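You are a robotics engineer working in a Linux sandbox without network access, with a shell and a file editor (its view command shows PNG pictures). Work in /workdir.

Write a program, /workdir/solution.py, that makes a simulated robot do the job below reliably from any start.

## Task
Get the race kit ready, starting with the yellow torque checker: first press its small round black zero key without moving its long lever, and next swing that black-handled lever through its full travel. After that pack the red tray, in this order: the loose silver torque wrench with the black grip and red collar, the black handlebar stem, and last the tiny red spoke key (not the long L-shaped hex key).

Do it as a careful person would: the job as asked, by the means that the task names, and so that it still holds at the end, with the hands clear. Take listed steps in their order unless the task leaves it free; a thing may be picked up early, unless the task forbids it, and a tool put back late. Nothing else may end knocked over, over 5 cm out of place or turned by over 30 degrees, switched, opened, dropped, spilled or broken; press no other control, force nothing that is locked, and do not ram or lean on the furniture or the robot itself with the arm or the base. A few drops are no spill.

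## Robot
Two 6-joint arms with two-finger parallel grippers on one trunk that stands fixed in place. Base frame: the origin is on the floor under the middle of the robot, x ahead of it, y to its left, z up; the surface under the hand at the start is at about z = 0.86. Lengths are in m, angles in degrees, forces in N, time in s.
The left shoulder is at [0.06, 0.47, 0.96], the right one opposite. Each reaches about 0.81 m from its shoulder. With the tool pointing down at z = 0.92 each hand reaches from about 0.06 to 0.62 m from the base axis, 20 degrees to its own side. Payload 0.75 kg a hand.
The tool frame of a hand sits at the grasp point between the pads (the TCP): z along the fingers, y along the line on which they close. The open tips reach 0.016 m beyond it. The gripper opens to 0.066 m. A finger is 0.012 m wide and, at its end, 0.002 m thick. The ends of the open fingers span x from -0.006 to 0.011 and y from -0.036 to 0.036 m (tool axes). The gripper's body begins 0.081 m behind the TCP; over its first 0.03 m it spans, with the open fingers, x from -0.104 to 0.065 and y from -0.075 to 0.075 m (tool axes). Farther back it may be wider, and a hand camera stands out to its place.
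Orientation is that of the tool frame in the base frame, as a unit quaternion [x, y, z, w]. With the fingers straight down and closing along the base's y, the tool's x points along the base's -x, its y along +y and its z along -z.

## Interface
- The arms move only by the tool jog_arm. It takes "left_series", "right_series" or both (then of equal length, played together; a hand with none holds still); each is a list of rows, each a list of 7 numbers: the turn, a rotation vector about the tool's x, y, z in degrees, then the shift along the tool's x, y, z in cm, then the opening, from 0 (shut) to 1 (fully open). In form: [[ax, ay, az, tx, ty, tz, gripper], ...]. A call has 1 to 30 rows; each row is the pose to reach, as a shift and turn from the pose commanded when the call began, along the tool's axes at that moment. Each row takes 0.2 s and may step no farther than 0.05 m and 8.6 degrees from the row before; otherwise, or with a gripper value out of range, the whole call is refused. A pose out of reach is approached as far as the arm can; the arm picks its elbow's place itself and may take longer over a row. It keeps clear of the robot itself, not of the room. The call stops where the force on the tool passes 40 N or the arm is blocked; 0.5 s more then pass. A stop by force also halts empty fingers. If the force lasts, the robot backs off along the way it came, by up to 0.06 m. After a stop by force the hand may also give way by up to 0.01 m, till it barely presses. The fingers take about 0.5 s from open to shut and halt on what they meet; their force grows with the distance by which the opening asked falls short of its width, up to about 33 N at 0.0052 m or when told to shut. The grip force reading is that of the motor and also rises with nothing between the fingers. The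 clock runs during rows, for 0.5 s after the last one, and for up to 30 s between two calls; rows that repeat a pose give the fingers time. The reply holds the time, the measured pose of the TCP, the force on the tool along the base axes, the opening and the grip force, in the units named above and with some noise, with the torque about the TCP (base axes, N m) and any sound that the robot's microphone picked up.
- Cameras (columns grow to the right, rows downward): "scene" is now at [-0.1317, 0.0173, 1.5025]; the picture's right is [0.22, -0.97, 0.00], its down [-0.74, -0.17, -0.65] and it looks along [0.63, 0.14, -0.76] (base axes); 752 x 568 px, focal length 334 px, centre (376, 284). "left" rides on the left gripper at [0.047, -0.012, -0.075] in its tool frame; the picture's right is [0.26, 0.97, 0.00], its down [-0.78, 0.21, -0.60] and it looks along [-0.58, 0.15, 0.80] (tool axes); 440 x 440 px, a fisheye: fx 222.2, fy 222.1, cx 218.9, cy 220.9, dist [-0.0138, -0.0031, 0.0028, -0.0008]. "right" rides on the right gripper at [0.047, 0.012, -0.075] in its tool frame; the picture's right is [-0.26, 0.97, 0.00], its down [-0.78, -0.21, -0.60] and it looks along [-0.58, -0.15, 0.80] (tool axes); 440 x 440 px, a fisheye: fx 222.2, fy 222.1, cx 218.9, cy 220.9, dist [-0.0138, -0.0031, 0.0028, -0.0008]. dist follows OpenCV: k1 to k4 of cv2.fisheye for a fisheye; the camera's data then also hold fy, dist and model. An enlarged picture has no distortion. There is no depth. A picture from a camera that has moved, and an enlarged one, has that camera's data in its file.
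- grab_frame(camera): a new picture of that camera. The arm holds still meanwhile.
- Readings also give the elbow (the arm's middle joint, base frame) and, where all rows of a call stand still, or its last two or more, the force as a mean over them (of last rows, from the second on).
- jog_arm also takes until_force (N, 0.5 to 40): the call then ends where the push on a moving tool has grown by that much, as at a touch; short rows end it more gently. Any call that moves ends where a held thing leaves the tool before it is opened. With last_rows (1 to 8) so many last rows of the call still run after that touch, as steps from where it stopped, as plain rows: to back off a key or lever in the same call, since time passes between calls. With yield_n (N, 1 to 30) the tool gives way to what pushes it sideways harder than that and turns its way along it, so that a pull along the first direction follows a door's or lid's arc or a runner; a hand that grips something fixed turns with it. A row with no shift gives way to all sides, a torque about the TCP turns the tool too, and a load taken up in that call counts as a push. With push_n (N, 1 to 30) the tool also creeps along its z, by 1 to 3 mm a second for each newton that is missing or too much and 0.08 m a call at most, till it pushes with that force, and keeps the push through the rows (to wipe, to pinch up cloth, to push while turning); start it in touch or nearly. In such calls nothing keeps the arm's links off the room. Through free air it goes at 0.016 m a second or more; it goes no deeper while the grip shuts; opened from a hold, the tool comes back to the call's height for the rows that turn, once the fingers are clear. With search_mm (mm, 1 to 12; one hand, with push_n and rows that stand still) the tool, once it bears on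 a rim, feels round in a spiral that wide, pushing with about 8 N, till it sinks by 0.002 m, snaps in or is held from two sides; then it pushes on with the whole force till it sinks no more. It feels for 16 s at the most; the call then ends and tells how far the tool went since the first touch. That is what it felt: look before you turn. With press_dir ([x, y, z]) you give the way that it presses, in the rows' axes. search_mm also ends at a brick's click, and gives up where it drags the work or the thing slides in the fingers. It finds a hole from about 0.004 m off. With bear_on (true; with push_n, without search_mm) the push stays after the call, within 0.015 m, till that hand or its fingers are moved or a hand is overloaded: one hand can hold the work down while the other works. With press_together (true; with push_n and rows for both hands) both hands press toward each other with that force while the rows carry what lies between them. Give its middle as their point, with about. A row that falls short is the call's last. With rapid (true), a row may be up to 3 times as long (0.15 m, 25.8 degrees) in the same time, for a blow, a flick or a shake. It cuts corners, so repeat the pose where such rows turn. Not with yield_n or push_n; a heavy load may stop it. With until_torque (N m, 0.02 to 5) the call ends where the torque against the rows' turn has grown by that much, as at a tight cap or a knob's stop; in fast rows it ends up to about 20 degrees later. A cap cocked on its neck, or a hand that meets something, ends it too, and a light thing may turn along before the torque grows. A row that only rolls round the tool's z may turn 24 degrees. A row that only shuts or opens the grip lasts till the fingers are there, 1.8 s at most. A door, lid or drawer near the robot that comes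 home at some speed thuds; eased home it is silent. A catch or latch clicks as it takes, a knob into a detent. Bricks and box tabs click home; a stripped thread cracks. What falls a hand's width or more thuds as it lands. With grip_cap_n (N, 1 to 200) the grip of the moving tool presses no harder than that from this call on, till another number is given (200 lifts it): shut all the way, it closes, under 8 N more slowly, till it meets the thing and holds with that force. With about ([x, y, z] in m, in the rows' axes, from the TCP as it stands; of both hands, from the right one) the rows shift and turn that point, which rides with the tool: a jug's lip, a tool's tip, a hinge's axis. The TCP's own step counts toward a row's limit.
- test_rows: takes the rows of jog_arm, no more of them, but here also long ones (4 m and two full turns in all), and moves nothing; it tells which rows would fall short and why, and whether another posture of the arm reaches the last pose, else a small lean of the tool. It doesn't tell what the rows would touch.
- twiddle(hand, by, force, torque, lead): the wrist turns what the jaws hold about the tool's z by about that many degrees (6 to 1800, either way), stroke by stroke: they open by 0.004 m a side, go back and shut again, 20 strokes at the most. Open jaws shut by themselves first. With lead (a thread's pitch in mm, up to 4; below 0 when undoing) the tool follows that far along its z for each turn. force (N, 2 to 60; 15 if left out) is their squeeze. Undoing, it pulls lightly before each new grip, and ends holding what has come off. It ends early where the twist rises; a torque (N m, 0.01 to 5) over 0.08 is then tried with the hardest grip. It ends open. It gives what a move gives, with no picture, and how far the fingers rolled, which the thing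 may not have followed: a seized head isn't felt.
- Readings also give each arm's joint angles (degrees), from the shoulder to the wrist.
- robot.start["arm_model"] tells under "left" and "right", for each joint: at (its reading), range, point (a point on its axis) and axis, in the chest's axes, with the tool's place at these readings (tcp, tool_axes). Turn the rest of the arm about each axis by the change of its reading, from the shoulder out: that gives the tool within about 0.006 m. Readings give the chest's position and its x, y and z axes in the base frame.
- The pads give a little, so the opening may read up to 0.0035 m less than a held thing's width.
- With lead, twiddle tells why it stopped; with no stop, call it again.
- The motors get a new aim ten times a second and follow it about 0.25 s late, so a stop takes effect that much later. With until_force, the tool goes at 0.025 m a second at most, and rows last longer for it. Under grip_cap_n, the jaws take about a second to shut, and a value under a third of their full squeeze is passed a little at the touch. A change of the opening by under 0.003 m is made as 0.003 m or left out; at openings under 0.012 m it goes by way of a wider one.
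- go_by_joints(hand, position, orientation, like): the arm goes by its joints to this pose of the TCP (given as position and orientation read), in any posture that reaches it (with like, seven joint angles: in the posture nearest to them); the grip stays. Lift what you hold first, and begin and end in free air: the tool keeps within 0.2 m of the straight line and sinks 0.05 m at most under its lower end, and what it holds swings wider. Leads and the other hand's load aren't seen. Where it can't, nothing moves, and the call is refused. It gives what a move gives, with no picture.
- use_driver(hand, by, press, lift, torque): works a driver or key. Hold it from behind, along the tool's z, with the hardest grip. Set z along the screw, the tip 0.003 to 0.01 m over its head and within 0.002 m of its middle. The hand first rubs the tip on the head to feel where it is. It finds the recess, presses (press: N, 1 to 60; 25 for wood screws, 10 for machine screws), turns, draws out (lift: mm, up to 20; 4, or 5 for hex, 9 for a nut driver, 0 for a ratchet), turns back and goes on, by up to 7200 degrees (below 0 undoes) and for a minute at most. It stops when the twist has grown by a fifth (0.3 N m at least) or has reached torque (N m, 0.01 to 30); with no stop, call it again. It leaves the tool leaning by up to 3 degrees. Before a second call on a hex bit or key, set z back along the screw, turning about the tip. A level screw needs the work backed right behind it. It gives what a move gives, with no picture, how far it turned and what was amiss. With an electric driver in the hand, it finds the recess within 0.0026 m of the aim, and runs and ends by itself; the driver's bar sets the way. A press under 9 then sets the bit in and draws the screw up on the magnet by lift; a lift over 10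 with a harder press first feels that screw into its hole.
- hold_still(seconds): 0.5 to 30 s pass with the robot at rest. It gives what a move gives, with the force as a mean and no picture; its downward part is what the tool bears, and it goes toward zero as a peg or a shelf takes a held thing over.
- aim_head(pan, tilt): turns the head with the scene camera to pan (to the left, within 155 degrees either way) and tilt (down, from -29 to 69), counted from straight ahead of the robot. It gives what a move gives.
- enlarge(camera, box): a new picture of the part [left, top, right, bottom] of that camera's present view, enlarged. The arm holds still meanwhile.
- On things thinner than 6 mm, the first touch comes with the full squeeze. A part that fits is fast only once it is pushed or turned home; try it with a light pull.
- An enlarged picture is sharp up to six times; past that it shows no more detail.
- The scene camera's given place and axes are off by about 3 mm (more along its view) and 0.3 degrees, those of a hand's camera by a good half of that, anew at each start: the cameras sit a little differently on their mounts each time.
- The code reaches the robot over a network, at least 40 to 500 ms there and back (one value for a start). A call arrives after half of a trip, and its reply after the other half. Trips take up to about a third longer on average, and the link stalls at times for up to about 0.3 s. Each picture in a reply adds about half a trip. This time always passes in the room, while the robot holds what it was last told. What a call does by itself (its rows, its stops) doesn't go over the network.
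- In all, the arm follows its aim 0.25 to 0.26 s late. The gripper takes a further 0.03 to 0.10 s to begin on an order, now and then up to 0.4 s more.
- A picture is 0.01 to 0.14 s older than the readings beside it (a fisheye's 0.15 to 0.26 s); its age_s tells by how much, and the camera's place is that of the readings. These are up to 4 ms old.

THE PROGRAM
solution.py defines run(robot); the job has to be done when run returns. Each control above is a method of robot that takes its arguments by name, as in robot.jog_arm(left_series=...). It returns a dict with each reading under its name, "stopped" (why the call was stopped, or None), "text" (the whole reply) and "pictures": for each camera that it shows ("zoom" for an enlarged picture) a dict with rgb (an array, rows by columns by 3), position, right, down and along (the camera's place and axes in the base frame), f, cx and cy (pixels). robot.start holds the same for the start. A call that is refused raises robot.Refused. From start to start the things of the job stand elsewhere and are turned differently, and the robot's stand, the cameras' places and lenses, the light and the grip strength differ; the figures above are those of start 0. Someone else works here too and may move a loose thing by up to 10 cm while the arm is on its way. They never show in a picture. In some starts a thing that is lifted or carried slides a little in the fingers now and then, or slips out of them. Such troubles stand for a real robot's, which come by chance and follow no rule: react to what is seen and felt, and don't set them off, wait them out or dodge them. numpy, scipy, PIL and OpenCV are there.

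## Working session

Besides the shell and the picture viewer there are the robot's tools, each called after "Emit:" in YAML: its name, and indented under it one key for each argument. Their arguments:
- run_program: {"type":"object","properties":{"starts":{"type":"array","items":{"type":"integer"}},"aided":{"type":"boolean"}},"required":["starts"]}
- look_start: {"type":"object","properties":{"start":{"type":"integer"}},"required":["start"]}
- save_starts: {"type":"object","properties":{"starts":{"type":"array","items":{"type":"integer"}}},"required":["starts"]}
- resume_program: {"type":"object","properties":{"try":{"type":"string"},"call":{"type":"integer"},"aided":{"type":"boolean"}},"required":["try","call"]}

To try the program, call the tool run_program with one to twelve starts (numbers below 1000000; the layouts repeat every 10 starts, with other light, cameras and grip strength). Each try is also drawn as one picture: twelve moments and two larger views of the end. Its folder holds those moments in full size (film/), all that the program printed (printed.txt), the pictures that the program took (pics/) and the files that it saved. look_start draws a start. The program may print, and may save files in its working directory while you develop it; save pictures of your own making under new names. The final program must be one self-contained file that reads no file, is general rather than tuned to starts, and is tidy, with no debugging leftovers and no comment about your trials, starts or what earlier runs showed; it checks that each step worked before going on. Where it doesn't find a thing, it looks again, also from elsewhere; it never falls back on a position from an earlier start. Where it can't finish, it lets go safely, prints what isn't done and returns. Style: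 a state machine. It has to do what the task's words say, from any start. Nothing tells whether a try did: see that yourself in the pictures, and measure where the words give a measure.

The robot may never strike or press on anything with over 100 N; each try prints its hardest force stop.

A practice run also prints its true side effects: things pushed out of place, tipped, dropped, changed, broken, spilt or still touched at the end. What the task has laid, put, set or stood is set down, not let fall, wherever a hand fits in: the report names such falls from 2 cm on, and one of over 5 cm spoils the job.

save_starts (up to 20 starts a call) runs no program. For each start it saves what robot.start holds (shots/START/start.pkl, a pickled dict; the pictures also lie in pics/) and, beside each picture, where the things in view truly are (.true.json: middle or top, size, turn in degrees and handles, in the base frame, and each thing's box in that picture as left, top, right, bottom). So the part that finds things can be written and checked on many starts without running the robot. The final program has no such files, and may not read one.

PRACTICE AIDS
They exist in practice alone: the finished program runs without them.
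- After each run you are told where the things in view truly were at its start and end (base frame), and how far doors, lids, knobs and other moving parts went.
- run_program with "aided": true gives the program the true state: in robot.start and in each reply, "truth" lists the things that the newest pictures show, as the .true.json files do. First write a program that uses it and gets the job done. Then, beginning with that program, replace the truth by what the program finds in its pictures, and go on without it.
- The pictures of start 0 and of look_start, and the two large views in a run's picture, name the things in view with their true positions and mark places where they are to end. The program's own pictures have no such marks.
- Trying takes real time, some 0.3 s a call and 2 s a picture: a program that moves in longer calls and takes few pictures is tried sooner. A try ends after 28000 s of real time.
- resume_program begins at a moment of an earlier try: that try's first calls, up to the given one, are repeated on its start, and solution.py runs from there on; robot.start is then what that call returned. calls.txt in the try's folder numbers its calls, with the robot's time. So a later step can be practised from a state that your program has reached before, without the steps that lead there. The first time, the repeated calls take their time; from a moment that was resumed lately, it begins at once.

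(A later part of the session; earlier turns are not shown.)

```bash
cd /workdir && cat src/40_plan.py
```

```text
# ---------------------------------------------------------------- planning

HOVER = 0.075
TIP_GAP = 0.0025
BEHIND_CHECKER = Shape("back of the bench", [box(ANY, (105, -100, 0), (300, 600, 40)), box(ANY, (165, -100, 0), (300, 600, 200))])
FAR_CORNERS = Shape("far corners", [box(ANY, (470, 450, 80), (800, 700, 300)), box(ANY, (470, -700, 80), (800, -450, 300))])


class Item(NamedTuple):
    """How a thing is handled."""

    shape: Shape
    holds: tuple      # where along it the pads may take it, best first
    height: float     # how high above its floor they take it
    core: tuple       # half the sides of the piece that comes between them
    flat: bool        # whether that piece has flat sides, which turn to meet the pads
    sides: tuple      # headings of the hand that are square to it, in degrees
    skews: tuple      # turns of the hand away from these
    roll: float       # the most that the hand may lean across it
    openings: tuple   # jaw openings for taking it
    release: float    # jaw opening for leaving it
    bite: tuple       # how far the tips should reach past its middle, and how far they must
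    spare: tuple      # reach to keep in hand when taking and leaving it, or joint friction trips the force stop
    weight: float     # how much it adds to the arm's droop

    @property
    def width(self):
        return 2 * self.core[1]


ITEMS = [
    Item(WRENCH, holds=(-0.002, 0.007, -0.009, 0.016, -0.031), height=0.0125, core=(0.008, 0.0075, 0.0), flat=False,
         sides=(0, 180), skews=(0,), roll=20, openings=(0.046, 0.034), release=0.034, bite=(0.008, 0.004),
         spare=(0.066, 0.036), weight=0.65),
    Item(STEM, holds=(0.004, -0.004, -0.012, 0.012, 0.019), height=0.020, core=(0.008, 0.016, 0.016), flat=True,
         sides=(0, 180), skews=(0, 8, -8), roll=36, openings=(0.064, 0.057, 0.050, 0.044), release=0.048,
         bite=(0.009, 0.002), spare=(0.026, 0.026), weight=0.15),
    Item(SPOKE_KEY, holds=(0.0,), height=0.009, core=(0.019, 0.014, 0.006), flat=True,
         sides=(0, 90, 180, 270), skews=(0, 9, -9, 18, -18, 26, -26), roll=6, openings=(0.062, 0.052), release=0.052,
         bite=(0.005, 0.001), spare=(0.024, 0.024), weight=0.0),
]


def cells_of(points):
    cells = np.round((points[..., :2] - GRID_ORIGIN) / CELL).astype(int)
    return np.clip(cells[..., 0], 0, GRID_SIZE[0] - 1), np.clip(cells[..., 1], 0, GRID_SIZE[1] - 1)


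def over_tray(tray, points, margin=0.0):
    local = (points - tray[:3, 3]) @ tray[:3, :3]
    return (np.abs(local[..., :2]) < TRAY.parts[0].half[:2] - margin).all(-1)


def floor_heights(grain_map, tray, points):
    """The height of the bench, cloth or tray floor under points."""
    heights = BENCH + 0.003 * grain_map.cloth[cells_of(points)]
    return heights if tray is None else np.where(over_tray(tray, points), BENCH + TRAY_FLOOR, heights)


def settled(shape, pose, things, grain_map):
    """How a thing comes to rest where it is seen: flat on its floor, or leaning on other things."""
    reach = shape.corners[:, 0].max() - 0.012
    tilts = rad(np.arange(-36, 37) if reach > 0.03 else np.zeros(1))
    poses = lying(*pose[:2, 3], heading(pose), 0) @ frame([0, 0, 0], about(1, tilts))
    keel = apply(poses, np.outer(np.arange(-reach, reach, 0.002), [1, 0, 0]))
    ground = floor_heights(grain_map, dict(things).get(TRAY), keel)
    for other, place in things:
        for part in other.parts:
            low, high = apply(place, part.corners)[:, 2].min(), apply(place, part.corners)[:, 2].max()
            inside = np.concatenate([keel[..., :2], np.full_like(keel[..., 2:], (low + high) / 2)], -1)
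            under = (part.distance(apply(inverse(place), inside)) < 0) & (low < BENCH + 0.03)
            ground = np.where(under, np.maximum(ground, high), ground)
    poses[:, 2, 3] = (ground - keel[..., 2]).max(-1)
    best = np.argmin(poses[:, 2, 3] + 0.01 * np.abs(tilts))
    return poses[best] if poses[best, 2, 3] > BENCH + 0.006 else lying(*pose[:2, 3], heading(pose), ground.mean())


class Space:
    """How much room there is around the known things, what lies underneath, and where the bench is bare."""

    STEP = 0.0025
    FAR = 0.045
    CORNER = np.r_[GRID_ORIGIN, BENCH]

    def __init__(self, things, grain_map, eye):
        self.tray = dict(things).get(TRAY)
        self.room = np.full(np.round(np.r_[np.array(GRID_SIZE) * CELL, 0.17] / self.STEP).astype(int), self.FAR, np.float16)
        kept_clear = [(FAR_CORNERS, lying(0, 0, 0))] + [(BEHIND_CHECKER, pose) for shape, pose in things if shape is CHECKER_AT_REST]
        for shape, pose in things + kept_clear:
            for part in shape.parts[shape is TRAY:]:
                self._carve(part, pose)
        self.grain_map, self.eye = grain_map, eye

    def _carve(self, part, pose):
        corners = (apply(pose, part.corners) - self.CORNER) / self.STEP
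        low = np.clip(corners.min(0) - self.FAR / self.STEP, 0, self.room.shape).astype(int)
        high = np.clip(corners.max(0) + self.FAR / self.STEP + 1, 0, self.room.shape).astype(int)
        block = tuple(slice(a, b) for a, b in zip(low, high))
        points = np.moveaxis(np.mgrid[block], 0, -1) * self.STEP + self.CORNER
        self.room[block] = np.minimum(self.room[block], part.distance((points - pose[:3, 3]) @ pose[:3, :3]))

    def clearance(self, points):
        cells = np.clip(((points - self.CORNER) / self.STEP + 0.5).astype(np.int32), 0, np.array(self.room.shape) - 1)
        return self.room[cells[..., 0], cells[..., 1], cells[..., 2]].astype(float)

    def floor(self, points):
        return floor_heights(self.grain_map, self.tray, points)

    def swept(self, poses, outline, ways):
        """The least clearance of an outline carried from each pose along its way out."""
        points = apply(poses, outline)
        return np.min([self.clearance(points + share * ways[..., None, :]).min(-1) for share in (0, 0.2, 0.45, 0.7, 1)], 0)

    def elbow_room(self, shapes):
        """Distance over the bench to anything that is not bare, counting the given things as gone."""
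        bare = self.grain_map.bare.astype(np.uint8)
        for shape, pose in shapes:
            for part in shape.parts:
                rays = apply(pose, part.corners) - self.eye
                flat = self.eye + rays * (BENCH - self.eye[2]) / rays[:, 2:]
                hull = cv2.convexHull(np.stack(cells_of(flat)[::-1], -1).astype(np.int32))
                cv2.fillConvexPoly(bare, hull, 1)
                cv2.polylines(bare, [hull], True, 1, 14)
        bare = cv2.morphologyEx(bare, cv2.MORPH_CLOSE, square(9))
        bare[:self.grain_map.front + 30] = 0
        return cv2.distanceTransform(bare, cv2.DIST_L2, 3) * CELL


def shortfall(value, wanted, scale, least):
    """The cost of having less of something than wanted; infinite below the least that will do."""
    return np.where(value < least, np.inf, (np.maximum(wanted - value, 0) / scale) ** 2)


def stretch_cost(spare, wanted):
    return shortfall(spare, wanted + 0.035, 0.03, 0.008) + shortfall(spare, wanted, 0.005, 0)


def tightness_cost(clearance):
    return shortfall(clearance, 0.013, 0.005, 0.0012) + shortfall(clearance, 0.006, 0.0015, 0)


def combinations(*choices):
    return [grid.ravel() for grid in np.meshgrid(*(np.array(list(c), float) for c in choices), indexing="ij")]


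def grasps(item, pose, arm, space):
    """The ways for one arm to take a thing: tool poses, grips (tool poses in the frame of the thing
    once it is held), ways in and out, jaw openings and costs."""
    variants = (item.skews, np.linspace(-1, 1, 19) * item.roll, item.openings)
    side, pitch, hold, skew, roll, opening = combinations(item.sides, range(-44, 45, 4), item.holds, *variants)
    turned = pointing_down(rad(side + skew), rad(pitch), rad(roll))
    axes = pose[:3, :3] @ turned
    point = apply(pose, np.stack(np.broadcast_arrays(hold, 0, item.height), -1))
    floor = np.max([space.floor(point + share * axes[..., 1] * opening[:, None]) for share in (0.5, 0, -0.5)], 0)
    dip = 0.007 * np.abs(axes[:, 2, 0]) + (opening / 2 + 0.002) * np.abs(axes[:, 2, 1])
    bite = np.minimum((point[:, 2] - dip - floor - TIP_GAP) / -axes[:, 2, 2], FINGER_TIP)

    def around(middle, tool_axes):
        return frame(middle - FINGER_MIDDLE * tool_axes[..., 0] + (bite - FINGER_TIP)[:, None] * tool_axes[..., 2], tool_axes)

    tools = around(point, axes)
    grips = around(apply(inverse(pose), point), pointing_down(rad(side), rad(pitch)) if item.flat else turned)
    ways_in = HOVER * axes[..., 2] / axes[:, 2:, 2]
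    cost = ((pitch / 28) ** 2 + 0.2 * (pitch < 0) + 2 * (roll / item.roll) ** 2 + 2 * (skew / max(*item.skews, 1)) ** 2
            + ((hold - item.holds[0]) / 0.014) ** 2 + shortfall(bite, item.bite[0], 0.003, item.bite[1])
            + shortfall(opening / 2 - np.abs(turned[..., 1]) @ item.core, 0.013, 0.004, 0.003)
            + stretch_cost(arm.linkage.spare(tools), item.spare[0])
            + shortfall(arm.linkage.spare(shifted(tools, ways_in)), 0, 1, 0.008))
    for gap in item.openings:
        some, hand = np.isfinite(cost) & (opening == gap), Gripper(gap)
        if some.any():
            body = apply(tools[some], hand.body)
            cost[some] += tightness_cost(np.min([space.swept(tools[some], hand.outline, ways_in[some]),
                                                 item.shape.distance(apply(inverse(pose), body)).min(-1) - 0.004,
                                                 body[..., 2].min(-1) - BENCH - 0.008], 0))
    per_grip = np.arange(len(cost)).reshape(-1, np.prod([len(each) for each in variants]))
    best = np.take_along_axis(per_grip, np.argsort(cost[per_grip])[:, :6], 1).ravel()
    best = best[np.isfinite(cost[best])]
    tools, ways_in, along = tools[best], ways_in[best], pose[:3, 0]
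    ways_out = np.array([HOVER * UP + 0 * ways_in, HOVER * UP + np.outer(ways_in @ along, along),
                         (HOVER * UP + ways_in) / 2, ways_in])
    leaving = np.array([0.3 * k + stretch_cost(arm.linkage.spare(shifted(tools, ways)) + 0.004, item.spare[0]) / 2
                        + tightness_cost(np.minimum(space.swept(tools, Gripper(item.width).outline, ways),
                                                    space.swept(pose, item.shape.outline, ways) + 0.003) + 0.006)
                        for k, ways in enumerate(ways_out)]).reshape(len(ways_out), -1)
    return SimpleNamespace(tools=tools, grips=grips[best], openings=opening[best], costs=cost[best] + leaving.min(0),
                           ways_in=ways_in, ways_out=ways_out[leaving.argmin(0), np.arange(len(best))])


def tray_spots(item, space):
    """Poses of a thing on the tray's floor and their costs. With things still to come, the corner
    that the far arm can reach is left free."""
    turns = (0, 3, -3, 180, 183, 177) if item.shape is WRENCH else range(0, 360, 15)
    step = 0.008 if item.shape is WRENCH else 0.016
    x, y, yaw = combinations(np.arange(-8, 9) * step, np.arange(-11, 12) * step, turns)
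    poses = space.tray @ lying(x, y, rad(yaw), TRAY_FLOOR)
    poses = poses[over_tray(space.tray, apply(poses, item.shape.outline), 0.006).all(-1)]
    room = space.swept(poses, item.shape.outline, HOVER * UP)
    cost = shortfall(room, 0.024, 0.007, 0.004)
    if item is not ITEMS[-1]:
        distance = np.linalg.norm(poses[:, :2, 3] - [0.06, -0.47 * np.sign(space.tray[1, 3])], axis=1)
        cost += (distance.max() - distance) / 0.08
    return poses[np.isfinite(cost)], cost[np.isfinite(cost)]


def bench_spots(item, pose, space, taker):
    """Poses on the bare bench where a thing can be left for the other arm, and their costs."""
    x, y, yaw = combinations(np.arange(0.22, 0.56, 0.015), np.arange(-0.24, 0.25, 0.015), range(0, 360, 15))
    poses = lying(x, y, rad(yaw))
    points = apply(poses, item.shape.outline)
    room = space.elbow_room([(item.shape, pose)])[cells_of(points)].min(-1)
    keep = room > 0.004
    poses, points, room = poses[keep], points[keep], room[keep]
    floors = space.floor(points)
    poses[:, 2, 3] = floors.mean(-1)
    cost = shortfall(room, 0.02, 0.012, 0) + 0.5 * (floors.mean(-1) > BENCH + 0.001)
    if item.shape is SPOKE_KEY:
        from_edge = (cells_of(poses[:, :3, 3])[0] - space.grain_map.front) * CELL
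        cost += 2 * (np.ptp(floors, axis=-1) > 0) + shortfall(from_edge, 0.16, 0.05, 0)
    yaw, pitch = combinations(item.sides, range(0, 43, 7))
    tools = poses[:, None] @ frame([0, 0, item.height + 0.008], pointing_down(rad(yaw), rad(pitch)))
    onward = (pitch / 28) ** 2 + stretch_cost(taker.linkage.spare(tools) - 0.01, item.spare[0])
    chosen = tools[np.arange(len(poses)), onward.argmin(1)]
    cost += onward.min(1) + tightness_cost(space.swept(chosen, Gripper(item.openings[0]).outline, HOVER * UP))
    return poses[np.isfinite(cost)], cost[np.isfinite(cost)]


def best_setting(item, arm, starts, grips, grip_costs, spots, spot_costs, space):
    """The cheapest pairing of a grip (tool pose in the thing's frame, taken at a tool pose among starts)
    with a spot: cost and both indices."""
    linkage, best = arm.linkage, (np.inf, 0, 0)
    if not len(grips) or not len(spots):
        return best
    wrists = apply(spots, grips[:, :3, 3] - linkage.hand * grips[:, :3, 2]) + HOVER * UP - linkage.shoulder
    bound = (spot_costs[:, None] + grip_costs
             + stretch_cost(linkage.upper + linkage.fore - np.linalg.norm(wrists, axis=-1), item.spare[1])).ravel()
    order = np.argsort(bound)[:min(np.isfinite(bound).sum(), 12000)]
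    outline = Gripper(item.release).outline
    for batch in np.array_split(order, max(len(order) // 400, 1)):
        if not len(batch) or bound[batch[0]] >= best[0]:
            break
        spot_index, grip_index = np.divmod(batch, len(grips))
        tools = spots[spot_index] @ grips[grip_index]
        usable = (tools[:, 2, 2] < -0.6) & (linkage.spare(tools) > 0) & (linkage.spare(shifted(tools, HOVER * UP)) > 0)
        twist = linkage.joints(tools)[0][:, 5] - linkage.joints(starts[grip_index])[0][:, 5]
        cost = (np.where(usable, bound[batch], np.inf) + 0.1 * twist ** 2
                + tightness_cost(space.swept(tools, outline, HOVER * UP) - 0.003))
        k = cost.argmin()
        best = min(best, (cost[k], grip_index[k], spot_index[k]))
    return best


def likeness(poses, others):
    """For each pose, how closely it repeats any of the others: 1 for each that is the same."""
    apart = np.linalg.norm(poses[:, None, :3] - np.reshape(others, (-1, 4, 4))[:, :3], axis=2) @ [2.0, 2.0, 0.0, 30.0]
    return np.exp(-apart).sum(1)


def plan_move(item, pose, arms, space, failed, relay_cost=3.0):
    """The cheapest way to bring a thing to the tray, or to a spot from where the other arm can.
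    Tool poses like those that have failed cost extra."""
    in_tray, plans = tray_spots(item, space), []
    options = {arm: grasps(item, pose, arm, space) for arm in arms}

    def consider(arm, spots, extra, relay):
        each = options[arm]
        costs = each.costs + 4 * likeness(each.tools, failed)
        cost, grip, place = best_setting(item, arm, each.tools, each.grips, costs, *spots, space)
        if np.isfinite(cost):
            plans.append(SimpleNamespace(
                cost=cost + extra, arm=arm, relay=relay, tool=each.tools[grip], grip=each.grips[grip],
                way_in=each.ways_in[grip], way_out=each.ways_out[grip], opening=each.openings[grip],
                spots=spots, goal=spots[0][place], put=None, blocked=[], inspections=0))

    if len(in_tray[0]):
        for arm in arms:
            consider(arm, in_tray, 0.0, False)
        taker = max(arms, key=lambda arm: arm.side * space.tray[1, 3])
        giver = next(arm for arm in arms if arm is not taker)
        if min([plan.cost for plan in plans], default=np.inf) > relay_cost + in_tray[1].min():
            consider(giver, bench_spots(item, pose, space, taker), relay_cost + in_tray[1].min(), True)
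    return min(plans, key=lambda plan: plan.cost, default=None)


def plan_goal(item, plan, held, space):
    """Where to set a thing down, given how it now sits in the hand, and the tool's pose there. It keeps to the
    planned spot unless that has become worse. A thing that has swivelled in the fingers may be left
    to swivel back as it meets its floor."""
    spots, costs = plan.spots if plan.relay else tray_spots(item, space)
    costs = costs - 2 * likeness(spots, [plan.goal]) + 12 * likeness(spots, plan.blocked)
    swivels = np.linspace(0, 1, 5) * rotvec((held @ plan.grip)[:3, :3])[1]
    pads = frame([FINGER_MIDDLE, 0, FINGER_TIP - item.bite[0]])
    grips = inverse(pads @ frame([0, 0, 0], about(1, -swivels)) @ inverse(pads) @ held)
    starts = np.array([plan.arm.pose] * len(grips))
    cost, grip, place = best_setting(item, plan.arm, starts, grips, (swivels / rad(10)) ** 2, spots, costs, space)
    if not np.isfinite(cost):
        raise Trouble(f"there is no place for the {item.shape.name} as it is held")
    return spots[place], spots[place] @ grips[grip]


def route(linkage, start, end, outline, space, least_rise):
    """The lowest arc between two tool poses on which an outline keeps clear, even where the arm sags."""
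    choices = []
    for rise in least_rise + np.array([0.0, 0.015, 0.03, 0.045, 0.06, 0.08, 0.11]):
        path = linkage.arc(start, end, rise)
        points = apply(path[::2], outline)
        away = np.minimum(*(np.linalg.norm(points - points[k], axis=-1).max(-1) for k in (0, -1)))
        points[..., 2] -= np.minimum(away / 3, 0.015)[:, None]
        room = np.minimum(space.clearance(points), points[..., 2] - BENCH - 0.03).min(-1)
        lack = np.max(np.minimum(0.016, min(room[0], room[-1]) - 0.003 + away / 4) - room)
        choices.append((max(lack, 0), rise, path))
        if lack <= 0:
            break
    return min(choices, key=lambda choice: choice[:2])[2]


def facing(arm, x, y, z, pitch, turn=0.0):
    """Tool poses that head away from an arm's shoulder, then turned about the upright."""
    shoulder = arm.linkage.shoulder
    axes = pointing_down(np.arctan2(y - shoulder[1], x - shoulder[0]) + turn, pitch)
    return frame(np.stack(np.broadcast_arrays(x, y, z), -1), axes)


def vantage_points(arm, grain_map):
    """Poses, well apart, from which the hand camera sees much of the bench's grain."""
    x, y = combinations(np.arange(0.26, 0.35, 0.02), arm.side * np.arange(-0.06, 0.43, 0.02))
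    worth = cv2.blur(grain_map.trust, (200, 200))[cells_of(np.stack([x, y], -1))]
    for turn in rad(arm.side * np.array([35, 0, -50, 20, -20, 50])):
        poses = facing(arm, x, y, BENCH + 0.17, rad(18), turn)
        best = np.where(arm.linkage.spare(poses) > 0.04, worth, -1).argmax()
        worth = worth * (1 - 0.7 * np.exp(-np.hypot(x - x[best], y - y[best]) / 0.15))
        yield poses[best]
```

```bash
cd /workdir && cat src/50_arm.py dev/devtools.py
```

```text
# ---------------------------------------------------------------- arms

class Calibration:
    """Kalman estimate of what parts an arm's readings from the truth: joint offsets, the place of
    the map and the seat of the hand camera."""

    PRIOR = np.r_[rad([1, 1, 1, 2, 2, 4]), [0.005] * 3, rad([0.4] * 3), 0.0012, 0.0012, 0.0015, rad([0.25] * 3)]
    DRIFT = np.r_[rad([0.3] * 6), [0.002] * 3, [0] * 9]
    SCATTER = np.r_[[0.0007] * 3, rad([0.2] * 3)]

    def __init__(self, linkage):
        self.linkage = linkage
        self.state = np.zeros(18)
        self.covariance = np.diag(self.PRIOR ** 2)
        self.views, self.last_view = 0, np.eye(4)

    def _effects(self, read):
        """How each unknown nudges the pose of the tool, as the hand camera would tell it."""
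        _, points, axes = self.linkage.chain(self.linkage.joints(read)[0])
        tcp, tool, none = read[:3, 3], read[:3, :3], np.zeros((3, 3))
        return np.block([[np.cross(axes, tcp - points).T, np.eye(3), np.cross(np.eye(3), tcp - [0.4, 0, BENCH]).T,
                          tool, np.cross(tool.T, -tool @ CAMERA_SEAT).T],
                         [axes.T, none, np.eye(3), none, tool]])

    def true(self, read):
        return nudged(read, self._effects(read)[:, :12] @ self.state[:12])

    def read(self, true):
        """The reading at which the tool truly has this pose."""
        read = true
        for _ in range(3):
            read = nudged(read, offset(self.true(read), true))
        return read

    def place(self, camera, read, free, grain_map):
        """Learn from a hand camera's picture, and give it its true pose. Tells whether it matched the map."""
        travel, self.last_view = np.linalg.norm(offset(self.last_view, read) * [1, 1, 1, 0.15, 0.15, 0.15]), read
        self.covariance = self.covariance + np.diag(self.DRIFT ** 2) * min(travel / 0.4, 1)
        effects, mount = self._effects(read), inverse(read) @ camera.pose
        expected = effects @ self.covariance @ effects.T + np.diag(self.SCATTER ** 2)
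        guess = nudged(read, effects @ self.state)
        camera.pose = guess @ mount
        found = grain_map.locate(camera, guess, free, np.sqrt(np.diag(expected)) * (2.0 if self.views else 1.0))
        matched = False
        if found:
            surprise = offset(guess, found[0])
            weight = np.linalg.inv(expected + 4 * np.linalg.inv(found[1] + 1e-3 * np.eye(6)))
            matched = surprise @ weight @ surprise < 40
        if matched:
            gain = self.covariance @ effects.T @ weight
            self.state = self.state + gain @ surprise
            self.covariance = self.covariance - gain @ effects @ self.covariance
            self.views += 1
        camera.pose = nudged(read, effects @ self.state) @ mount
        return matched


class Arm:
    """One arm, moved in true poses. Its soft joints sag and stick, so commands lead the wanted pose:
    by what the arm now trails, by its droop there, and by each joint's dead band in the way that it is to turn."""

    DROOP = np.array([0, 0, 0.045, 0, 0, 0])
    DEAD_BAND = rad([0.18, 0.9, 0.35, 0, 0, 0])
    MOST_LEAD = np.r_[[0.008] * 3, rad([6] * 3)]

    def __init__(self, robot, hand):
        self.robot, self.hand, self.reply = robot, hand, robot.start
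        self.linkage = Linkage(robot.start["arm_model"][hand], np.array(robot.start["chest position"]))
        self.calibration = Calibration(self.linkage)
        self.side = 1 if hand == "left" else -1
        self.command, self.slack, self.free_lead = self.read, np.zeros(6), np.zeros(6)
        self.opening, self.load, self.stopped = 1.0, 0.0, False

    @property
    def read(self):
        axes = Rotation.from_quat(self.reply[self.hand + "_orientation"]).as_matrix()
        return frame(self.reply[self.hand + "_position"], axes)

    @property
    def pose(self):
        return self.calibration.true(self.read)

    @property
    def gap(self):
        return self.reply[self.hand + "_finger_gap"]

    @property
    def force(self):
        return np.array(self.reply[self.hand + "_ft_force"])

    @property
    def lead(self):
        """How far the command runs ahead of the arm, apart from droop and dead bands."""
        return offset(self.read, self._turned(self.command, -self.slack)) - self._droop(self.read)

    @property
    def silhouette(self):
        """The links and the hand as shapes with their poses."""
        shoulder, elbow, wrist = 1000 * self.linkage.chain(self.linkage.joints(self.read)[0])[1][1:4]
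        links = Shape("arm", [rod(ANY, shoulder, elbow, 55), rod(ANY, elbow, wrist, 42)])
        return [(links, np.eye(4)), (Gripper(self.gap), self.pose)]

    def _droop(self, read):
        return self.DROOP * (1 + self.load) * np.sum((read[:2, 3] - self.linkage.shoulder[:2]) ** 2)

    def _turned(self, pose, turns):
        return self.linkage.chain(self.linkage.joints(pose)[0] + turns)[0]

    def _play(self, commands):
        """Run through commanded poses. Tells whether the last one was reached without a stop."""
        commands = self.linkage.within_reach(np.array(commands))
        for first in range(0, len(commands), 30):
            part = commands[first:first + 30]
            rows = [[*np.degrees(rotvec(step[:3, :3])), *(100 * step[:3, 3]), self.opening]
                    for step in inverse(self.command) @ part]
            self.reply = self.robot.jog_arm(**{self.hand + "_series": np.round(rows, 4).tolist()})
            for turn in np.diff(self.linkage.joints(np.array([self.command, *part]))[0], axis=0):
                self.slack = np.clip(self.slack + turn, -self.DEAD_BAND, self.DEAD_BAND)
            self.command = part[-1]
            lag = offset(self.read, self.command)
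            self.stopped = bool(self.reply["stopped"] or any("out of reach" in key for key in self.reply)
                                or np.linalg.norm(lag[:3]) > 0.08 or np.linalg.norm(lag[3:]) > rad(12))
            if self.stopped:
                self.command, self.slack = self.read, np.zeros(6)
                return False
        return True

    def follow(self, path, relax=False):
        """Run through true poses. With relax, or after a stop, the lead goes back to what it was in free air."""
        lead, slack, angles, commands = self.lead, self.slack, self.linkage.joints(self.read)[0], []
        for pose in path:
            read = self.calibration.read(pose)
            before, angles = angles, self.linkage.joints(read)[0]
            slack = np.clip(slack + 6 * (angles - before), -self.DEAD_BAND, self.DEAD_BAND)
            lead = (lead + self.free_lead) / 2 if relax or self.stopped else lead
            command = self._turned(self.linkage.within_reach(nudged(read, lead + self._droop(read))), slack)
            commands += straight(commands[-1] if commands else self.command, command, 0.047, rad(8.2))
        return self._play(commands)

    def move(self, goal, relax=False):
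        """Go straight to a pose."""
        return self.follow(straight(self.pose, goal, 0.012, rad(4)), relax)

    def rise(self, level):
        """Go straight up until the hand is at least this high."""
        for _ in range(5):
            if self.pose[2, 3] > level - 0.008 and not self.stopped:
                return
            self.move(shifted(self.pose, max(level - self.pose[2, 3], 0.005) * UP))
        raise Trouble(f"the {self.hand} hand does not come up")

    def descend(self, goal, way=UP, wary=0.006):
        """Come down a way to a pose in steps, short ones within wary of it, until something holds
        the hand up. Returns the height left."""
        height, stalls = self.pose[2, 3] - goal[2, 3], -1
        for _ in range(40):
            if height < 0.0015 or stalls >= 2:
                break
            step = min(height, 0.003 if stalls > 0 else np.clip(height - wary, 0.003, 0.010))
            before, light = height, self.force[2]
            self.move(shifted(goal, (height - step) * way / way[2]))
            height = self.pose[2, 3] - goal[2, 3]
            stalls = stalls + 1 + (self.force[2] - light > 7) if before - height < 0.4 * step else 0
        return height

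    def ease(self):
        """Stop pushing on whatever the hand touches."""
        eased = nudged(self.read, self.free_lead + self._droop(self.read))
        self._play(straight(self.command, eased))
        self.slack = np.zeros(6)

    def grip(self, gap):
        self.opening = float(np.clip(gap / FULL_GAP, 0, 1))
        return self._play([self.command] * 4)

    def look(self, grain_map):
        """What the hand camera sees past the fingers, from its true pose. The hand has to be in free air."""
        self.reply = self.robot.hold_still(seconds=0.5)
        if not self.stopped:
            self.free_lead = np.clip(self.lead, -self.MOST_LEAD, self.MOST_LEAD)
        camera = Camera(self.robot.grab_frame(camera=self.hand)["pictures"][self.hand])
        free = Gripper(self.gap).leaves_free(camera, self.read)
        self.calibration.place(camera, self.read, free, grain_map)
        return Sight([camera], free)


import pickle, sys, time, traceback
np.set_printoptions(suppress=True,linewidth=250,precision=1)
LOG=[]
import re
def note(*a): LOG.append(re.sub(r' +',' ',' '.join(str(x) for x in a)).replace('[ ','[').replace(' ]',']').replace('/follow','').replace('torque ',''))
class Rec:
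    """dev only: records every call"""
    def __init__(s,robot): s.robot=robot; s.start=robot.start; s.Refused=robot.Refused; s.log=[]; s.tag=None; s.truth={}; s.clock=0
    def __getattr__(s,n):
        def f(**k):
            r=getattr(s.robot,n)(**k); s.log.append((n,s.tag,k,r,None)); s.clock=r.get('clock',s.clock)
            for t in r.get('truth',[]): s.truth[t['name']]=t
            return r
        return f
    def save(s):
        for n,t,k,r,_ in s.log:
            for p in r.get('pictures',{}).values():
                if not isinstance(p['rgb'],bytes): p['rgb']=cv2.imencode('.webp',p['rgb'],[cv2.IMWRITE_WEBP_QUALITY,101])[1].tobytes() if 0 else None
        pickle.dump((s.start,s.log),open('log.pkl','wb')); open('log.txt','w').write('\n'.join(LOG)+'\n')
REC=None
def where(d=2):
    f=sys._getframe(d); out=[]
    while f and f.f_code.co_name not in('run',):
        if not f.f_code.co_name.startswith(('<','_w')): out.append(f.f_code.co_name)
        f=f.f_back
    return '/'.join(out[::-1])
def _wrap_play(orig):
    def _wplay(a,commands,**o):
        goal=commands[-1]; p0=a.pose; ok=orig(a,commands,**o); r=a.reply; l=offset(goal,a.read); p=a.pose
        now={n.split()[-1]:t['now'] for n,t in ((t['name'],t) for t in r.get('truth',[])) if t.get('now')}
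        note('#%d t%.0f'%(len(REC.log),r['clock']),where(),a.hand[0],'n%d'%len(commands),'pos',p[:3,3]*1e3,'lag',l[:3]*1e3,'F',a.force,'gap %.1f'%(a.gap*1e3),'spare %.0f'%(a.linkage.joints(a.read)[1]*1e3),'' if ok else 'STOP '+str(r['stopped'] or [k for k in r if 'reach' in k])[:110],r.get('heard',''),now or '')
        return ok
    return _wplay
Arm._play=_wrap_play(Arm._play)
def _wrap_follow(orig):
    def _wfollow(a,path,relax=False):
        ok=orig(a,path,relax); e=offset(path[-1],a.pose); note(LOG.pop().replace(' lag ',' err %s lag '%(e[:3]*1e3))); return ok
    return _wfollow
Arm.follow=_wrap_follow(Arm.follow)
def _wrap_place(orig):
    def _wplace(c,camera,read,free,gm):
        b=c.true(read); ok=orig(c,camera,read,free,gm); d=offset(b,c.true(read))
        note('#%d   look'%len(REC.log),'matched' if ok else 'NO MATCH','shift',d[:3]*1e3,np.degrees(d[3:])); return ok
    return _wplace
Calibration.place=_wrap_place(Calibration.place)
NAMES={'torque wrench':'torque wrench','stem':'stem','spoke key':'spoke key','red tray':'red race tray'}
def tell(kind,shape,before,res):
    p,q,v=res; t=REC.truth.get(NAMES.get(shape.name)); s=''
    if t: s='truth err %s yaw %s tilt %s'%((spot(p,shape.middle)-t['centre'])*1e3,t.get('yaw'),t.get('tilt'))
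    d='' if before is None else 'moved %s %s'%(offset(before,p)[:3]*1e3,np.degrees(offset(before,p)[3:]))
    note('#%d   %s'%(len(REC.log),kind),shape.name,p[:3,3]*1e3,'yaw %.1f tilt %.1f q%.2f v%.2f'%(np.degrees(heading(p)),np.degrees(np.arccos(min(p[2,2],1))),q,v),d,s)
_fit,_find=fit,find
def fit(shape,pose,*a,**k):
    r=_fit(shape,pose,*a,**k)
    if QUIET is not None: QUIET.append(r)
    elif REC and 'find' not in where(): tell('fit',shape,pose,r)
    return r
def find(shape,*a,**k):
    return _find(shape,*a,**k)
def _wrap_locate(orig):
    def _wlocate(j,shape,*a):
        global QUIET
        QUIET=[]; ok=orig(j,shape,*a); q,QUIET=QUIET,None
        if ok:
            p=j.places[shape]; m=[r for r in q if np.allclose(r.pose[:3,3],p[:3,3])]; tell('found',shape,None,(p,*(m[-1][1:] if m else (0,0))))
        else: note('#%d   NOT FOUND'%len(REC.log),shape.name,'best %.2f'%max(r.merit() for r in q))
        return ok
    return _wlocate
Job.locate=_wrap_locate(Job.locate); QUIET=None
_find_slit=find_slit
def find_slit(*a,**k):
    r=_find_slit(*a,**k)
    if QUIET is not None: QUIET.append(r)
    if REC: tell('slit',SPOKE_KEY,None,r)
    return r
_plan_goal=plan_goal
def plan_goal(item,plan,held,sp):
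    g,put=_plan_goal(item,plan,held,sp); t=REC and REC.truth.get(NAMES[item.shape.name])
    note('#%d   goal'%len(REC.log),None if g is None else ((g[:2,3]*1e3).round(),'%.0f'%np.degrees(heading(g))),'held',held[:3,3]*1e3,'true in hand',t and spot(inverse(plan.arm.pose),t['centre'])*1e3,'swivel left %.1f'%np.degrees(np.linalg.norm(offset(g,put@held)[3:]))); return g,put
_plan_move=plan_move
def plan_move(item,pose,arms,sp,*a,**k):
    pl=_plan_move(item,pose,arms,sp,*a,**k)
    if pl is None: note('NO PLAN'); return pl
    a=pl.arm; t=pl.tool; put=pl.goal@pl.grip
    note('#%d PLAN'%len(REC.log) if REC else '',item.shape.name,a.hand,'relay' if pl.relay else 'tray','cost %.1f'%pl.cost,'tilt%.0f roll%.0f'%(np.degrees(np.arccos(min(1,-t[2,2]))),np.degrees(np.arcsin(t[2,1]))),'open %.0f'%(pl.opening*1e3),'spare %.0f/%.0f -> %.0f/%.0f'%tuple(1e3*a.linkage.spare(x) for x in(t,shifted(t,pl.way_out),put,shifted(put,HOVER*UP))),'room %.0f'%(1e3*sp.swept(t,Gripper(pl.opening).outline,pl.way_in)),'goal',(pl.goal[:2,3]*1e3).round(),'%.0f'%np.degrees(heading(pl.goal)),'tcp',(pl.grip[:3,3]*1e3).round())
    return pl
_print=print
def print(*a,**k):
    if REC: note('PRINT',*a)
    _print(*a,**k)
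def overlay(cam,things,rgb=None,sc=1):
    im=cv2.resize(cam.rgb if rgb is None else rgb,None,fx=sc,fy=sc,interpolation=cv2.INTER_CUBIC)
    for shape,pose in things:
        for part in shape.parts:
            P=apply(pose,part.corners); r=P-cam.eye; f=(r[:,:2]/-np.minimum(r[:,2:],-.005)).astype(np.float32); h=cv2.convexHull(f,returnPoints=False)[:,0]
            Q=np.vstack([np.linspace(P[a],P[b],8) for a,b in zip(h,np.roll(h,-1))])
            if ((Q-cam.eye)@cam.pose[:3,2]).min()<=0 and cam.fisheye is None: continue
            cv2.polylines(im,[np.round(((np.clip(cam.project(Q),-5000,5000)+.5)*sc-.5)*16).astype(np.int32)],True,(0,255,0),1,cv2.LINE_AA,4)
    return im
def savergb(f,im): cv2.imwrite(f,np.ascontiguousarray(im[...,::-1]))
_run=run
def run(robot):
    global REC
    REC=Rec(robot); t0=time.process_time()
    try: _run(REC)
    except Exception: note(traceback.format_exc()); print(traceback.format_exc()[-600:])
    finally: note('cpu %.0f'%(time.process_time()-t0)); REC.save()
```

```bash
cd /workdir && cat src/10_geometry.py src/20_camera.py
```

```text
from contextlib import suppress
from enum import Enum, auto
from types import SimpleNamespace
from typing import NamedTuple

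import cv2
import numpy as np
from scipy.spatial.transform import Rotation

BENCH = 0.86
HANDS = ("right", "left")
UP = np.array([0.0, 0.0, 1.0])
rad = np.radians


class Trouble(Exception):
    """A step did not work out; the state machine looks again and decides anew."""


# ---------------------------------------------------------------- geometry

def rot(vector):
    return Rotation.from_rotvec(vector).as_matrix()


def rotvec(matrix):
    return Rotation.from_matrix(matrix).as_rotvec()


def about(axis, angle):
    """Rotation matrices about coordinate axis 0, 1 or 2 for any array of angles."""
    angle = np.asarray(angle, float)
    i, j = (axis + 1) % 3, (axis + 2) % 3
    out = np.zeros(angle.shape + (3, 3))
    out[..., axis, axis] = 1
    out[..., i, i] = out[..., j, j] = np.cos(angle)
    out[..., j, i] = np.sin(angle)
    out[..., i, j] = -np.sin(angle)
    return out


def frame(position, axes=np.eye(3)):
    """Homogeneous poses from positions and rotation matrices."""
    position = np.asarray(position, float)
    shape = np.broadcast_shapes(position.shape[:-1], axes.shape[:-2])
    out = np.zeros(shape + (4, 4))
    out[..., :3, :3], out[..., :3, 3], out[..., 3, 3] = axes, position, 1
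    return out


def lying(x, y, yaw, z=BENCH):
    return frame(np.stack(np.broadcast_arrays(x, y, z), -1), about(2, yaw))


def inverse(pose):
    back = np.swapaxes(pose[..., :3, :3], -1, -2)
    return frame(-(back @ pose[..., :3, 3:])[..., 0], back)


def apply(pose, points):
    return np.asarray(points, float) @ np.swapaxes(pose[..., :3, :3], -1, -2) + pose[..., None, :3, 3]


def spot(pose, point):
    return pose[..., :3, :3] @ np.asarray(point, float) + pose[..., :3, 3]


def shifted(pose, shift):
    out = pose.copy()
    out[..., :3, 3] += shift
    return out


def nudged(pose, change):
    """The pose after a shift and a turn about its own origin, both in base axes."""
    return frame(pose[:3, 3] + change[:3], rot(change[3:]) @ pose[:3, :3])


def offset(pose, other):
    """The change that nudges one pose into the other."""
    return np.r_[other[:3, 3] - pose[:3, 3], rotvec(other[:3, :3] @ pose[:3, :3].T)]


def heading(pose):
    return np.arctan2(pose[..., 1, 0], pose[..., 0, 0])


def wrapped(angle, period=2 * np.pi):
    return (angle + period / 2) % period - period / 2


def pointing_down(yaw, pitch=0.0, roll=0.0):
    """Tool axes with the fingers down. The hand camera trails behind the heading yaw;
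    pitch swings the tips ahead and roll swings them to the left."""
    return about(2, yaw) @ about(0, roll) @ about(1, -np.asarray(pitch)) @ np.diag([-1.0, 1.0, -1.0])


def straight(start, end, step=0.03, turn=rad(6)):
    """Evenly spaced poses after start, up to and including end."""
    change = offset(start, end)
    count = int(np.ceil(max(np.linalg.norm(change[:3]) / step, np.linalg.norm(change[3:]) / turn, 1)))
    return [nudged(start, change * (i + 1) / count) for i in range(count)]


class Linkage:
    """Closed-form kinematics of one arm: base, shoulder and elbow joints and a ball wrist."""

    TOOL = about(1, -np.pi / 2) @ np.diag([-1.0, 1.0, -1.0])

    def __init__(self, model, chest):
        shoulder, elbow, wrist = (np.array(model["point"][i]) for i in (1, 3, 5))
        self.shoulder = shoulder + chest
        self.upper = np.linalg.norm(elbow - shoulder)
        self.fore = np.linalg.norm(wrist - elbow)
        self.hand = np.linalg.norm(np.array(model["tcp"]) - wrist)
        self.limits = rad([model["range"][i][1] for i in (4, 5, 6)])

    def joints(self, pose):
        """Joint angles for tool poses, and how far the arm is from being stretched."""
        wrist = pose[..., :3, 3] - self.hand * pose[..., :3, 2] - self.shoulder
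        out, span = np.hypot(wrist[..., 0], wrist[..., 1]), np.linalg.norm(wrist, axis=-1)
        base, dip = np.arctan2(wrist[..., 1], wrist[..., 0]), np.arctan2(-wrist[..., 2], out)
        a, b = self.upper, self.fore
        upper = dip - np.arccos(np.clip((a * a + span * span - b * b) / (2 * a * span), -1, 1))
        fore = dip + np.arccos(np.clip((b * b + span * span - a * a) / (2 * b * span), -1, 1))
        w = about(1, -fore) @ about(2, -base) @ pose[..., :3, :3] @ self.TOOL.T
        angles = np.stack([base, upper, fore - upper, np.arctan2(w[..., 1, 0], -w[..., 2, 0]),
                           np.arccos(np.clip(w[..., 0, 0], -1, 1)), np.arctan2(w[..., 0, 1], w[..., 0, 2])], -1)
        return angles, a + b - span

    def chain(self, angles):
        """The tool pose for joint angles, with a point on each joint's axis and that axis."""
        base = about(2, angles[..., 0])
        upper, fore = base @ about(1, angles[..., 1]), base @ about(1, angles[..., 1] + angles[..., 2])
        rolled = fore @ about(0, angles[..., 3])
        axes = rolled @ about(1, angles[..., 4]) @ about(0, angles[..., 5]) @ self.TOOL
        elbow = self.shoulder + self.upper * upper[..., 0]
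        wrist = elbow + self.fore * fore[..., 0]
        shoulder = np.broadcast_to(self.shoulder, elbow.shape)
        return (frame(wrist + self.hand * axes[..., 2], axes),
                np.stack([shoulder, shoulder, elbow, wrist, wrist, wrist], -2),
                np.stack([base[..., 2], base[..., 1], base[..., 1], fore[..., 0], rolled[..., 1], axes[..., 2]], -2))

    def spare(self, pose):
        """How far tool poses are from full stretch; negative where a joint comes near its limit."""
        angles, spare = self.joints(pose)
        wrist = np.abs(angles[..., 3:])
        free = ((wrist < self.limits - rad([95, 3, 12])).all(-1) & (wrist[..., 1] > rad(20))
                & (spare < 0.40) & (np.abs(angles[..., 0]) < rad(100)))
        return np.where(free, spare, -1.0)

    def within_reach(self, pose, spare=0.003):
        """Tool poses drawn in towards the shoulder, at their height, as far as the reach demands."""
        wrist = pose[..., :3, 3] - self.hand * pose[..., :3, 2] - self.shoulder
        most = np.sqrt((self.upper + self.fore - spare) ** 2 - wrist[..., 2] ** 2)
        excess = np.maximum(1 - most / np.hypot(wrist[..., 0], wrist[..., 1]), 0)
        return shifted(pose, -excess[..., None] * wrist * [1, 1, 0])

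    def arc(self, start, end, rise=0.0):
        """Close-set poses between two tool poses that keep the joints within range, arched by rise.
        The arm swings about its base mostly while it is drawn in."""
        (first, spare_first), (last, spare_last) = self.joints(start), self.joints(end)
        share = np.linspace(0, 1, 161)
        shares = np.tile(share[:, None], 6)
        shares[:, 0] += np.clip((spare_first - spare_last) / 0.05, -1, 1) * share * (1 - share)
        path = self.chain(first + shares * (last - first))[0]
        arch = np.minimum(1, 5 * np.minimum(share, 1 - share))
        path[:, 2, 3] = start[2, 3] + share * (end[2, 3] - start[2, 3]) + rise * arch
        return self.within_reach(path, np.minimum(spare_first + share * (spare_last - spare_first) + 0.03 * arch, 0.055))


def paced(path, step, turn=rad(6)):
    """Rows picked from a close-set path, with a gentle start and end."""
    moves = np.linalg.norm(np.diff(path[:, :3, 3], axis=0), axis=1)
    turns = np.linalg.norm(rotvec(path[1:, :3, :3] @ np.swapaxes(path[:-1, :3, :3], 1, 2)), axis=1)
    effort = np.r_[0, np.cumsum(np.maximum(moves / step, turns / turn))]
    count = int(np.ceil(effort[-1]))
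    marks = (np.arange(count) + 0.5) * effort[-1] / max(count, 1)
    return list(path[np.searchsorted(effort, marks)]) + [path[-1]]


# ---------------------------------------------------------------- pictures and the bench map

GRID_ORIGIN = np.array([0.12, -0.62])
GRID_SIZE = (700, 1240)
CELL = 0.001


class Camera:
    """A picture together with the lens and the pose it was taken from."""

    def __init__(self, picture):
        self.rgb = picture["rgb"]
        u, _, vt = np.linalg.svd(np.array([picture["right"], picture["down"], picture["along"]], float).T)
        self.pose = frame(picture["position"], u @ vt)
        self.focal = np.array([picture["f"], picture.get("fy", picture["f"])])
        self.centre = np.array([picture["cx"], picture["cy"]])
        self.fisheye = picture["dist"] if picture.get("model") == "fisheye" else None

    @property
    def eye(self):
        return self.pose[:3, 3]

    def project(self, points):
        local = (np.asarray(points, float) - self.eye) @ self.pose[:3, :3]
        if self.fisheye is None:
            scale = 1 / np.maximum(local[..., 2], 1e-6)
        else:
            aside = np.maximum(np.hypot(local[..., 0], local[..., 1]), 1e-9)
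            angle = np.arctan2(aside, local[..., 2])
            scale = angle * np.polyval(np.r_[self.fisheye[::-1], 1], angle * angle) / aside
        return local[..., :2] * scale[..., None] * self.focal + self.centre

    def sample(self, layers, points):
        """The values of picture-sized layers where a grid of points appears."""
        pixels = np.clip(self.project(points), -9, 9999).astype(np.float32)
        return [cv2.remap(layer, pixels, None, cv2.INTER_LINEAR) for layer in layers]


def grid_points(rows=slice(None), columns=slice(None)):
    x, y = (GRID_ORIGIN[k] + CELL * np.arange(GRID_SIZE[k])[part] for k, part in enumerate((rows, columns)))
    return np.stack(np.broadcast_arrays(x[:, None], y[None, :], BENCH), -1)


def blur(layer, sigma):
    return cv2.GaussianBlur(layer, (0, 0), sigma)


def square(size):
    return np.ones((size, size), np.uint8)


def tints(rgb):
    """Log ratios of red to green and of green to blue, and log brightness."""
    level = np.log(blur(rgb.astype(np.float32), 0.8) + 6)
    return level[..., 0] - level[..., 1], level[..., 1] - level[..., 2], level.mean(-1)


def flat_layers(rgb):
    """Log brightness of a picture and its masks of bare wood and of cloth."""
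    warm, yellow, light = tints(rgb)
    wood = (warm > 0.17) & (warm < 0.56) & (yellow > 0.22) & (yellow < 0.78)
    lit = wood & (light > 3.9)
    wood &= light > (np.median(light[lit]) if lit.any() else 4.6) - 0.75
    cloth = (warm < -0.2) & (yellow < -0.2) & (light > 3.6)
    masks = [cv2.erode(cv2.morphologyEx(m.astype(np.uint8), cv2.MORPH_CLOSE, square(3)), square(3))
             for m in (wood, cloth)]
    return [np.log(rgb.astype(np.float32) @ np.float32([0.35, 0.45, 0.2]) + 6)] + [m.astype(np.float32) for m in masks]


def grain(light, masks):
    """The fine texture inside each mask at unit contrast, and how far it can be trusted."""
    texture, trust = np.zeros_like(light), np.zeros_like(light)
    for mask in masks:
        mask = cv2.erode(mask.astype(np.uint8), square(3)).astype(np.float32)
        if mask.sum() < 200:
            continue

        def mean(layer, sigma):
            return blur(layer * mask, sigma) / (blur(mask, sigma) + 1e-4)

        fine = mean(light, 1.3) - mean(light, 5)
        fine -= mean(fine, 5)
        contrast = np.sqrt(mean(np.minimum(fine * fine, 0.04 ** 2), 12) + 0.003 ** 2)
        weight = np.clip((blur(mask, 2.5) - 0.55) / 0.35, 0, 1) * mask
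        texture += 2.5 * np.tanh(fine / contrast / 2.5) * weight
        trust += weight
    return texture, trust


def drift(points, eye, pivot):
    """How many cells the bench points seen by a camera move per unit nudge of it about a pivot."""
    rays = points - eye
    flat = np.zeros(points.shape[:-1] + (2, 3))
    flat[..., 0, 0] = flat[..., 1, 1] = 1
    flat[..., 2] = -rays[..., :2] / rays[..., 2:]
    return np.concatenate([flat, np.cross((points - pivot)[..., None, :], flat)], -1) / CELL


class GrainMap:
    """The grain of the bench top as the head camera sees it. Matching a hand camera's picture
    against it tells where that hand truly is, in the same frame as the things on the bench."""

    PATCH = 32

    def __init__(self, cameras):
        self.points = grid_points()
        layers = [flat_layers(camera.rgb) for camera in cameras]
        cloth = sum(c.sample(each[2:], self.points)[0] for c, each in zip(cameras, layers)) > 0.5
        self.cloth = cv2.dilate(cloth.astype(np.uint8), square(7)) > 0
        self.points[..., 2] += 0.002 * self.cloth
        self.bare = self.cloth.copy()
        self.texture, self.trust = np.zeros((2,) + GRID_SIZE, np.float32)
        for camera, each in zip(cameras, layers):
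            light, wood, cloth = camera.sample(each, self.points)
            texture, trust = grain(light, [wood > 0.95, cloth > 0.95])
            self.bare |= wood > 0.5
            better = trust > self.trust + 0.05
            self.texture[better], self.trust[better] = texture[better], trust[better]
        self.front = int(np.argmax(self.bare[:, 320:920].mean(1) > 0.4))

    def locate(self, camera, tool, free, spread):
        """Refine a guess of the tool pose that a hand camera rides on, given the guess's standard
        deviations. Returns the pose and the information matrix of the match, or None."""
        mount, guess = inverse(tool) @ camera.pose, tool
        light, wood, cloth = flat_layers(camera.rgb)
        layers = [light, wood * free, cloth * free]
        half = int(min(0.3, 0.1 + camera.eye[2] - BENCH) / CELL)
        middle = ((camera.eye[:2] - GRID_ORIGIN) / CELL).astype(int)
        window = tuple(slice(max(m - half, 0), min(m + half, size)) for m, size in zip(middle, GRID_SIZE))
        points, known, known_trust = self.points[window], self.texture[window], self.trust[window]

        def seen_from(pose):
            camera.pose = pose @ mount
            light, wood, cloth = camera.sample(layers, points)
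            sharp = ((points - camera.eye) ** 2).sum(-1) / (camera.eye[2] - BENCH) / camera.focal[0] < 0.0028
            return grain(light, [(wood > 0.95) & sharp, (cloth > 0.95) & sharp])

        for share, reach, draws in ((1.0, 45, 60000), (0.3, 12, 3000)) if spread[3] > rad(1) else ((1.0, 15, 6000),):
            change = self._search(*seen_from(tool), window, camera.eye, tool[:3, 3], spread * share, reach, draws)
            if change is None:
                return None
            tool = nudged(tool, change)
        for _ in range(6):
            texture, trust = seen_from(tool)
            used = (trust > 0.8) & (known_trust > 0.8)
            used[::2] = used[:, ::2] = False
            if used.sum() < 1000:
                return None
            down, across = np.gradient((texture + known) / 2)
            flow = drift(points[used], camera.eye, tool[:3, 3])
            slopes = down[used, None] * flow[:, 0] + across[used, None] * flow[:, 1]
            misfit = (texture - known)[used]
            likeness = blur(texture * known, 8) / (np.sqrt(blur(texture ** 2, 8) * blur(known ** 2, 8)) + 1e-3)
            weighted = slopes * (np.clip(likeness[used], 0.05, 1) ** 2 / (1 + misfit ** 2) / 10)[:, None]
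            information = weighted.T @ slopes
            tool = nudged(tool, 1.3 * np.linalg.solve(information + np.diag(1 / spread ** 2),
                                                      weighted.T @ misfit - offset(guess, tool) / spread ** 2))
        if np.corrcoef(texture[used], known[used])[0, 1] < 0.55:
            return None
        return tool, information

    def _search(self, texture, trust, window, eye, pivot, spread, reach, draws):
        """The nudge that best suits the correlation surfaces of all patches at once."""
        size, known, points = self.PATCH, np.pad(self.texture, reach), self.points[window]
        surfaces, middles = [], []
        for i in range(0, texture.shape[0] - size, size):
            for j in range(0, texture.shape[1] - size, size):
                patch = np.s_[i:i + size, j:j + size]
                if trust[patch].mean() > 0.25:
                    around = known[window[0].start + i:, window[1].start + j:][:size + 2 * reach, :size + 2 * reach]
                    surfaces.append(np.pad(cv2.matchTemplate(around, texture[patch], cv2.TM_CCORR), 1))
                    middles.append(np.tensordot(trust[patch], points[patch], 2) / trust[patch].sum())
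        if len(surfaces) < 4:
            return None
        flow = drift(np.array(middles), eye, pivot).reshape(-1, 6).astype(np.float32)
        broad = np.array([cv2.dilate(s, np.ones((3, 5), np.uint8)) for s in surfaces])
        width = 2 * reach + 3
        first = np.arange(len(surfaces)) * width * width

        def score(changes, stack):
            cells = np.clip((changes.astype(np.float32) @ flow.T + reach + 1.5).astype(np.int32), 0, width - 1)
            return (stack.ravel()[first + cells[:, 0::2] * width + cells[:, 1::2]].sum(1)
                    - 30 * ((changes / spread) ** 2).sum(1))

        random = np.random.default_rng(0)
        changes = random.standard_normal((draws, 6)) * spread
        changes = changes[np.argsort(-score(changes, broad))[:150]]
        stride = np.linalg.cholesky(np.linalg.inv(flow.T @ flow / len(surfaces) / 9 + np.diag(1 / spread ** 2)))
        for k, scale in enumerate((1, 1, 0.7, 0.7, 0.5, 0.5, 0.3, 0.3, 0.2)):
            tries = changes[:, None] + scale * random.standard_normal((len(changes), 30, 6)) @ stride.T
            tries[:, 0] = changes
            scores = score(tries.reshape(-1, 6), broad if k < 3 else np.array(surfaces)).reshape(-1, 30)
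            changes = tries[np.arange(len(changes)), scores.argmax(1)]
        return changes[scores.max(1).argmax()]
```

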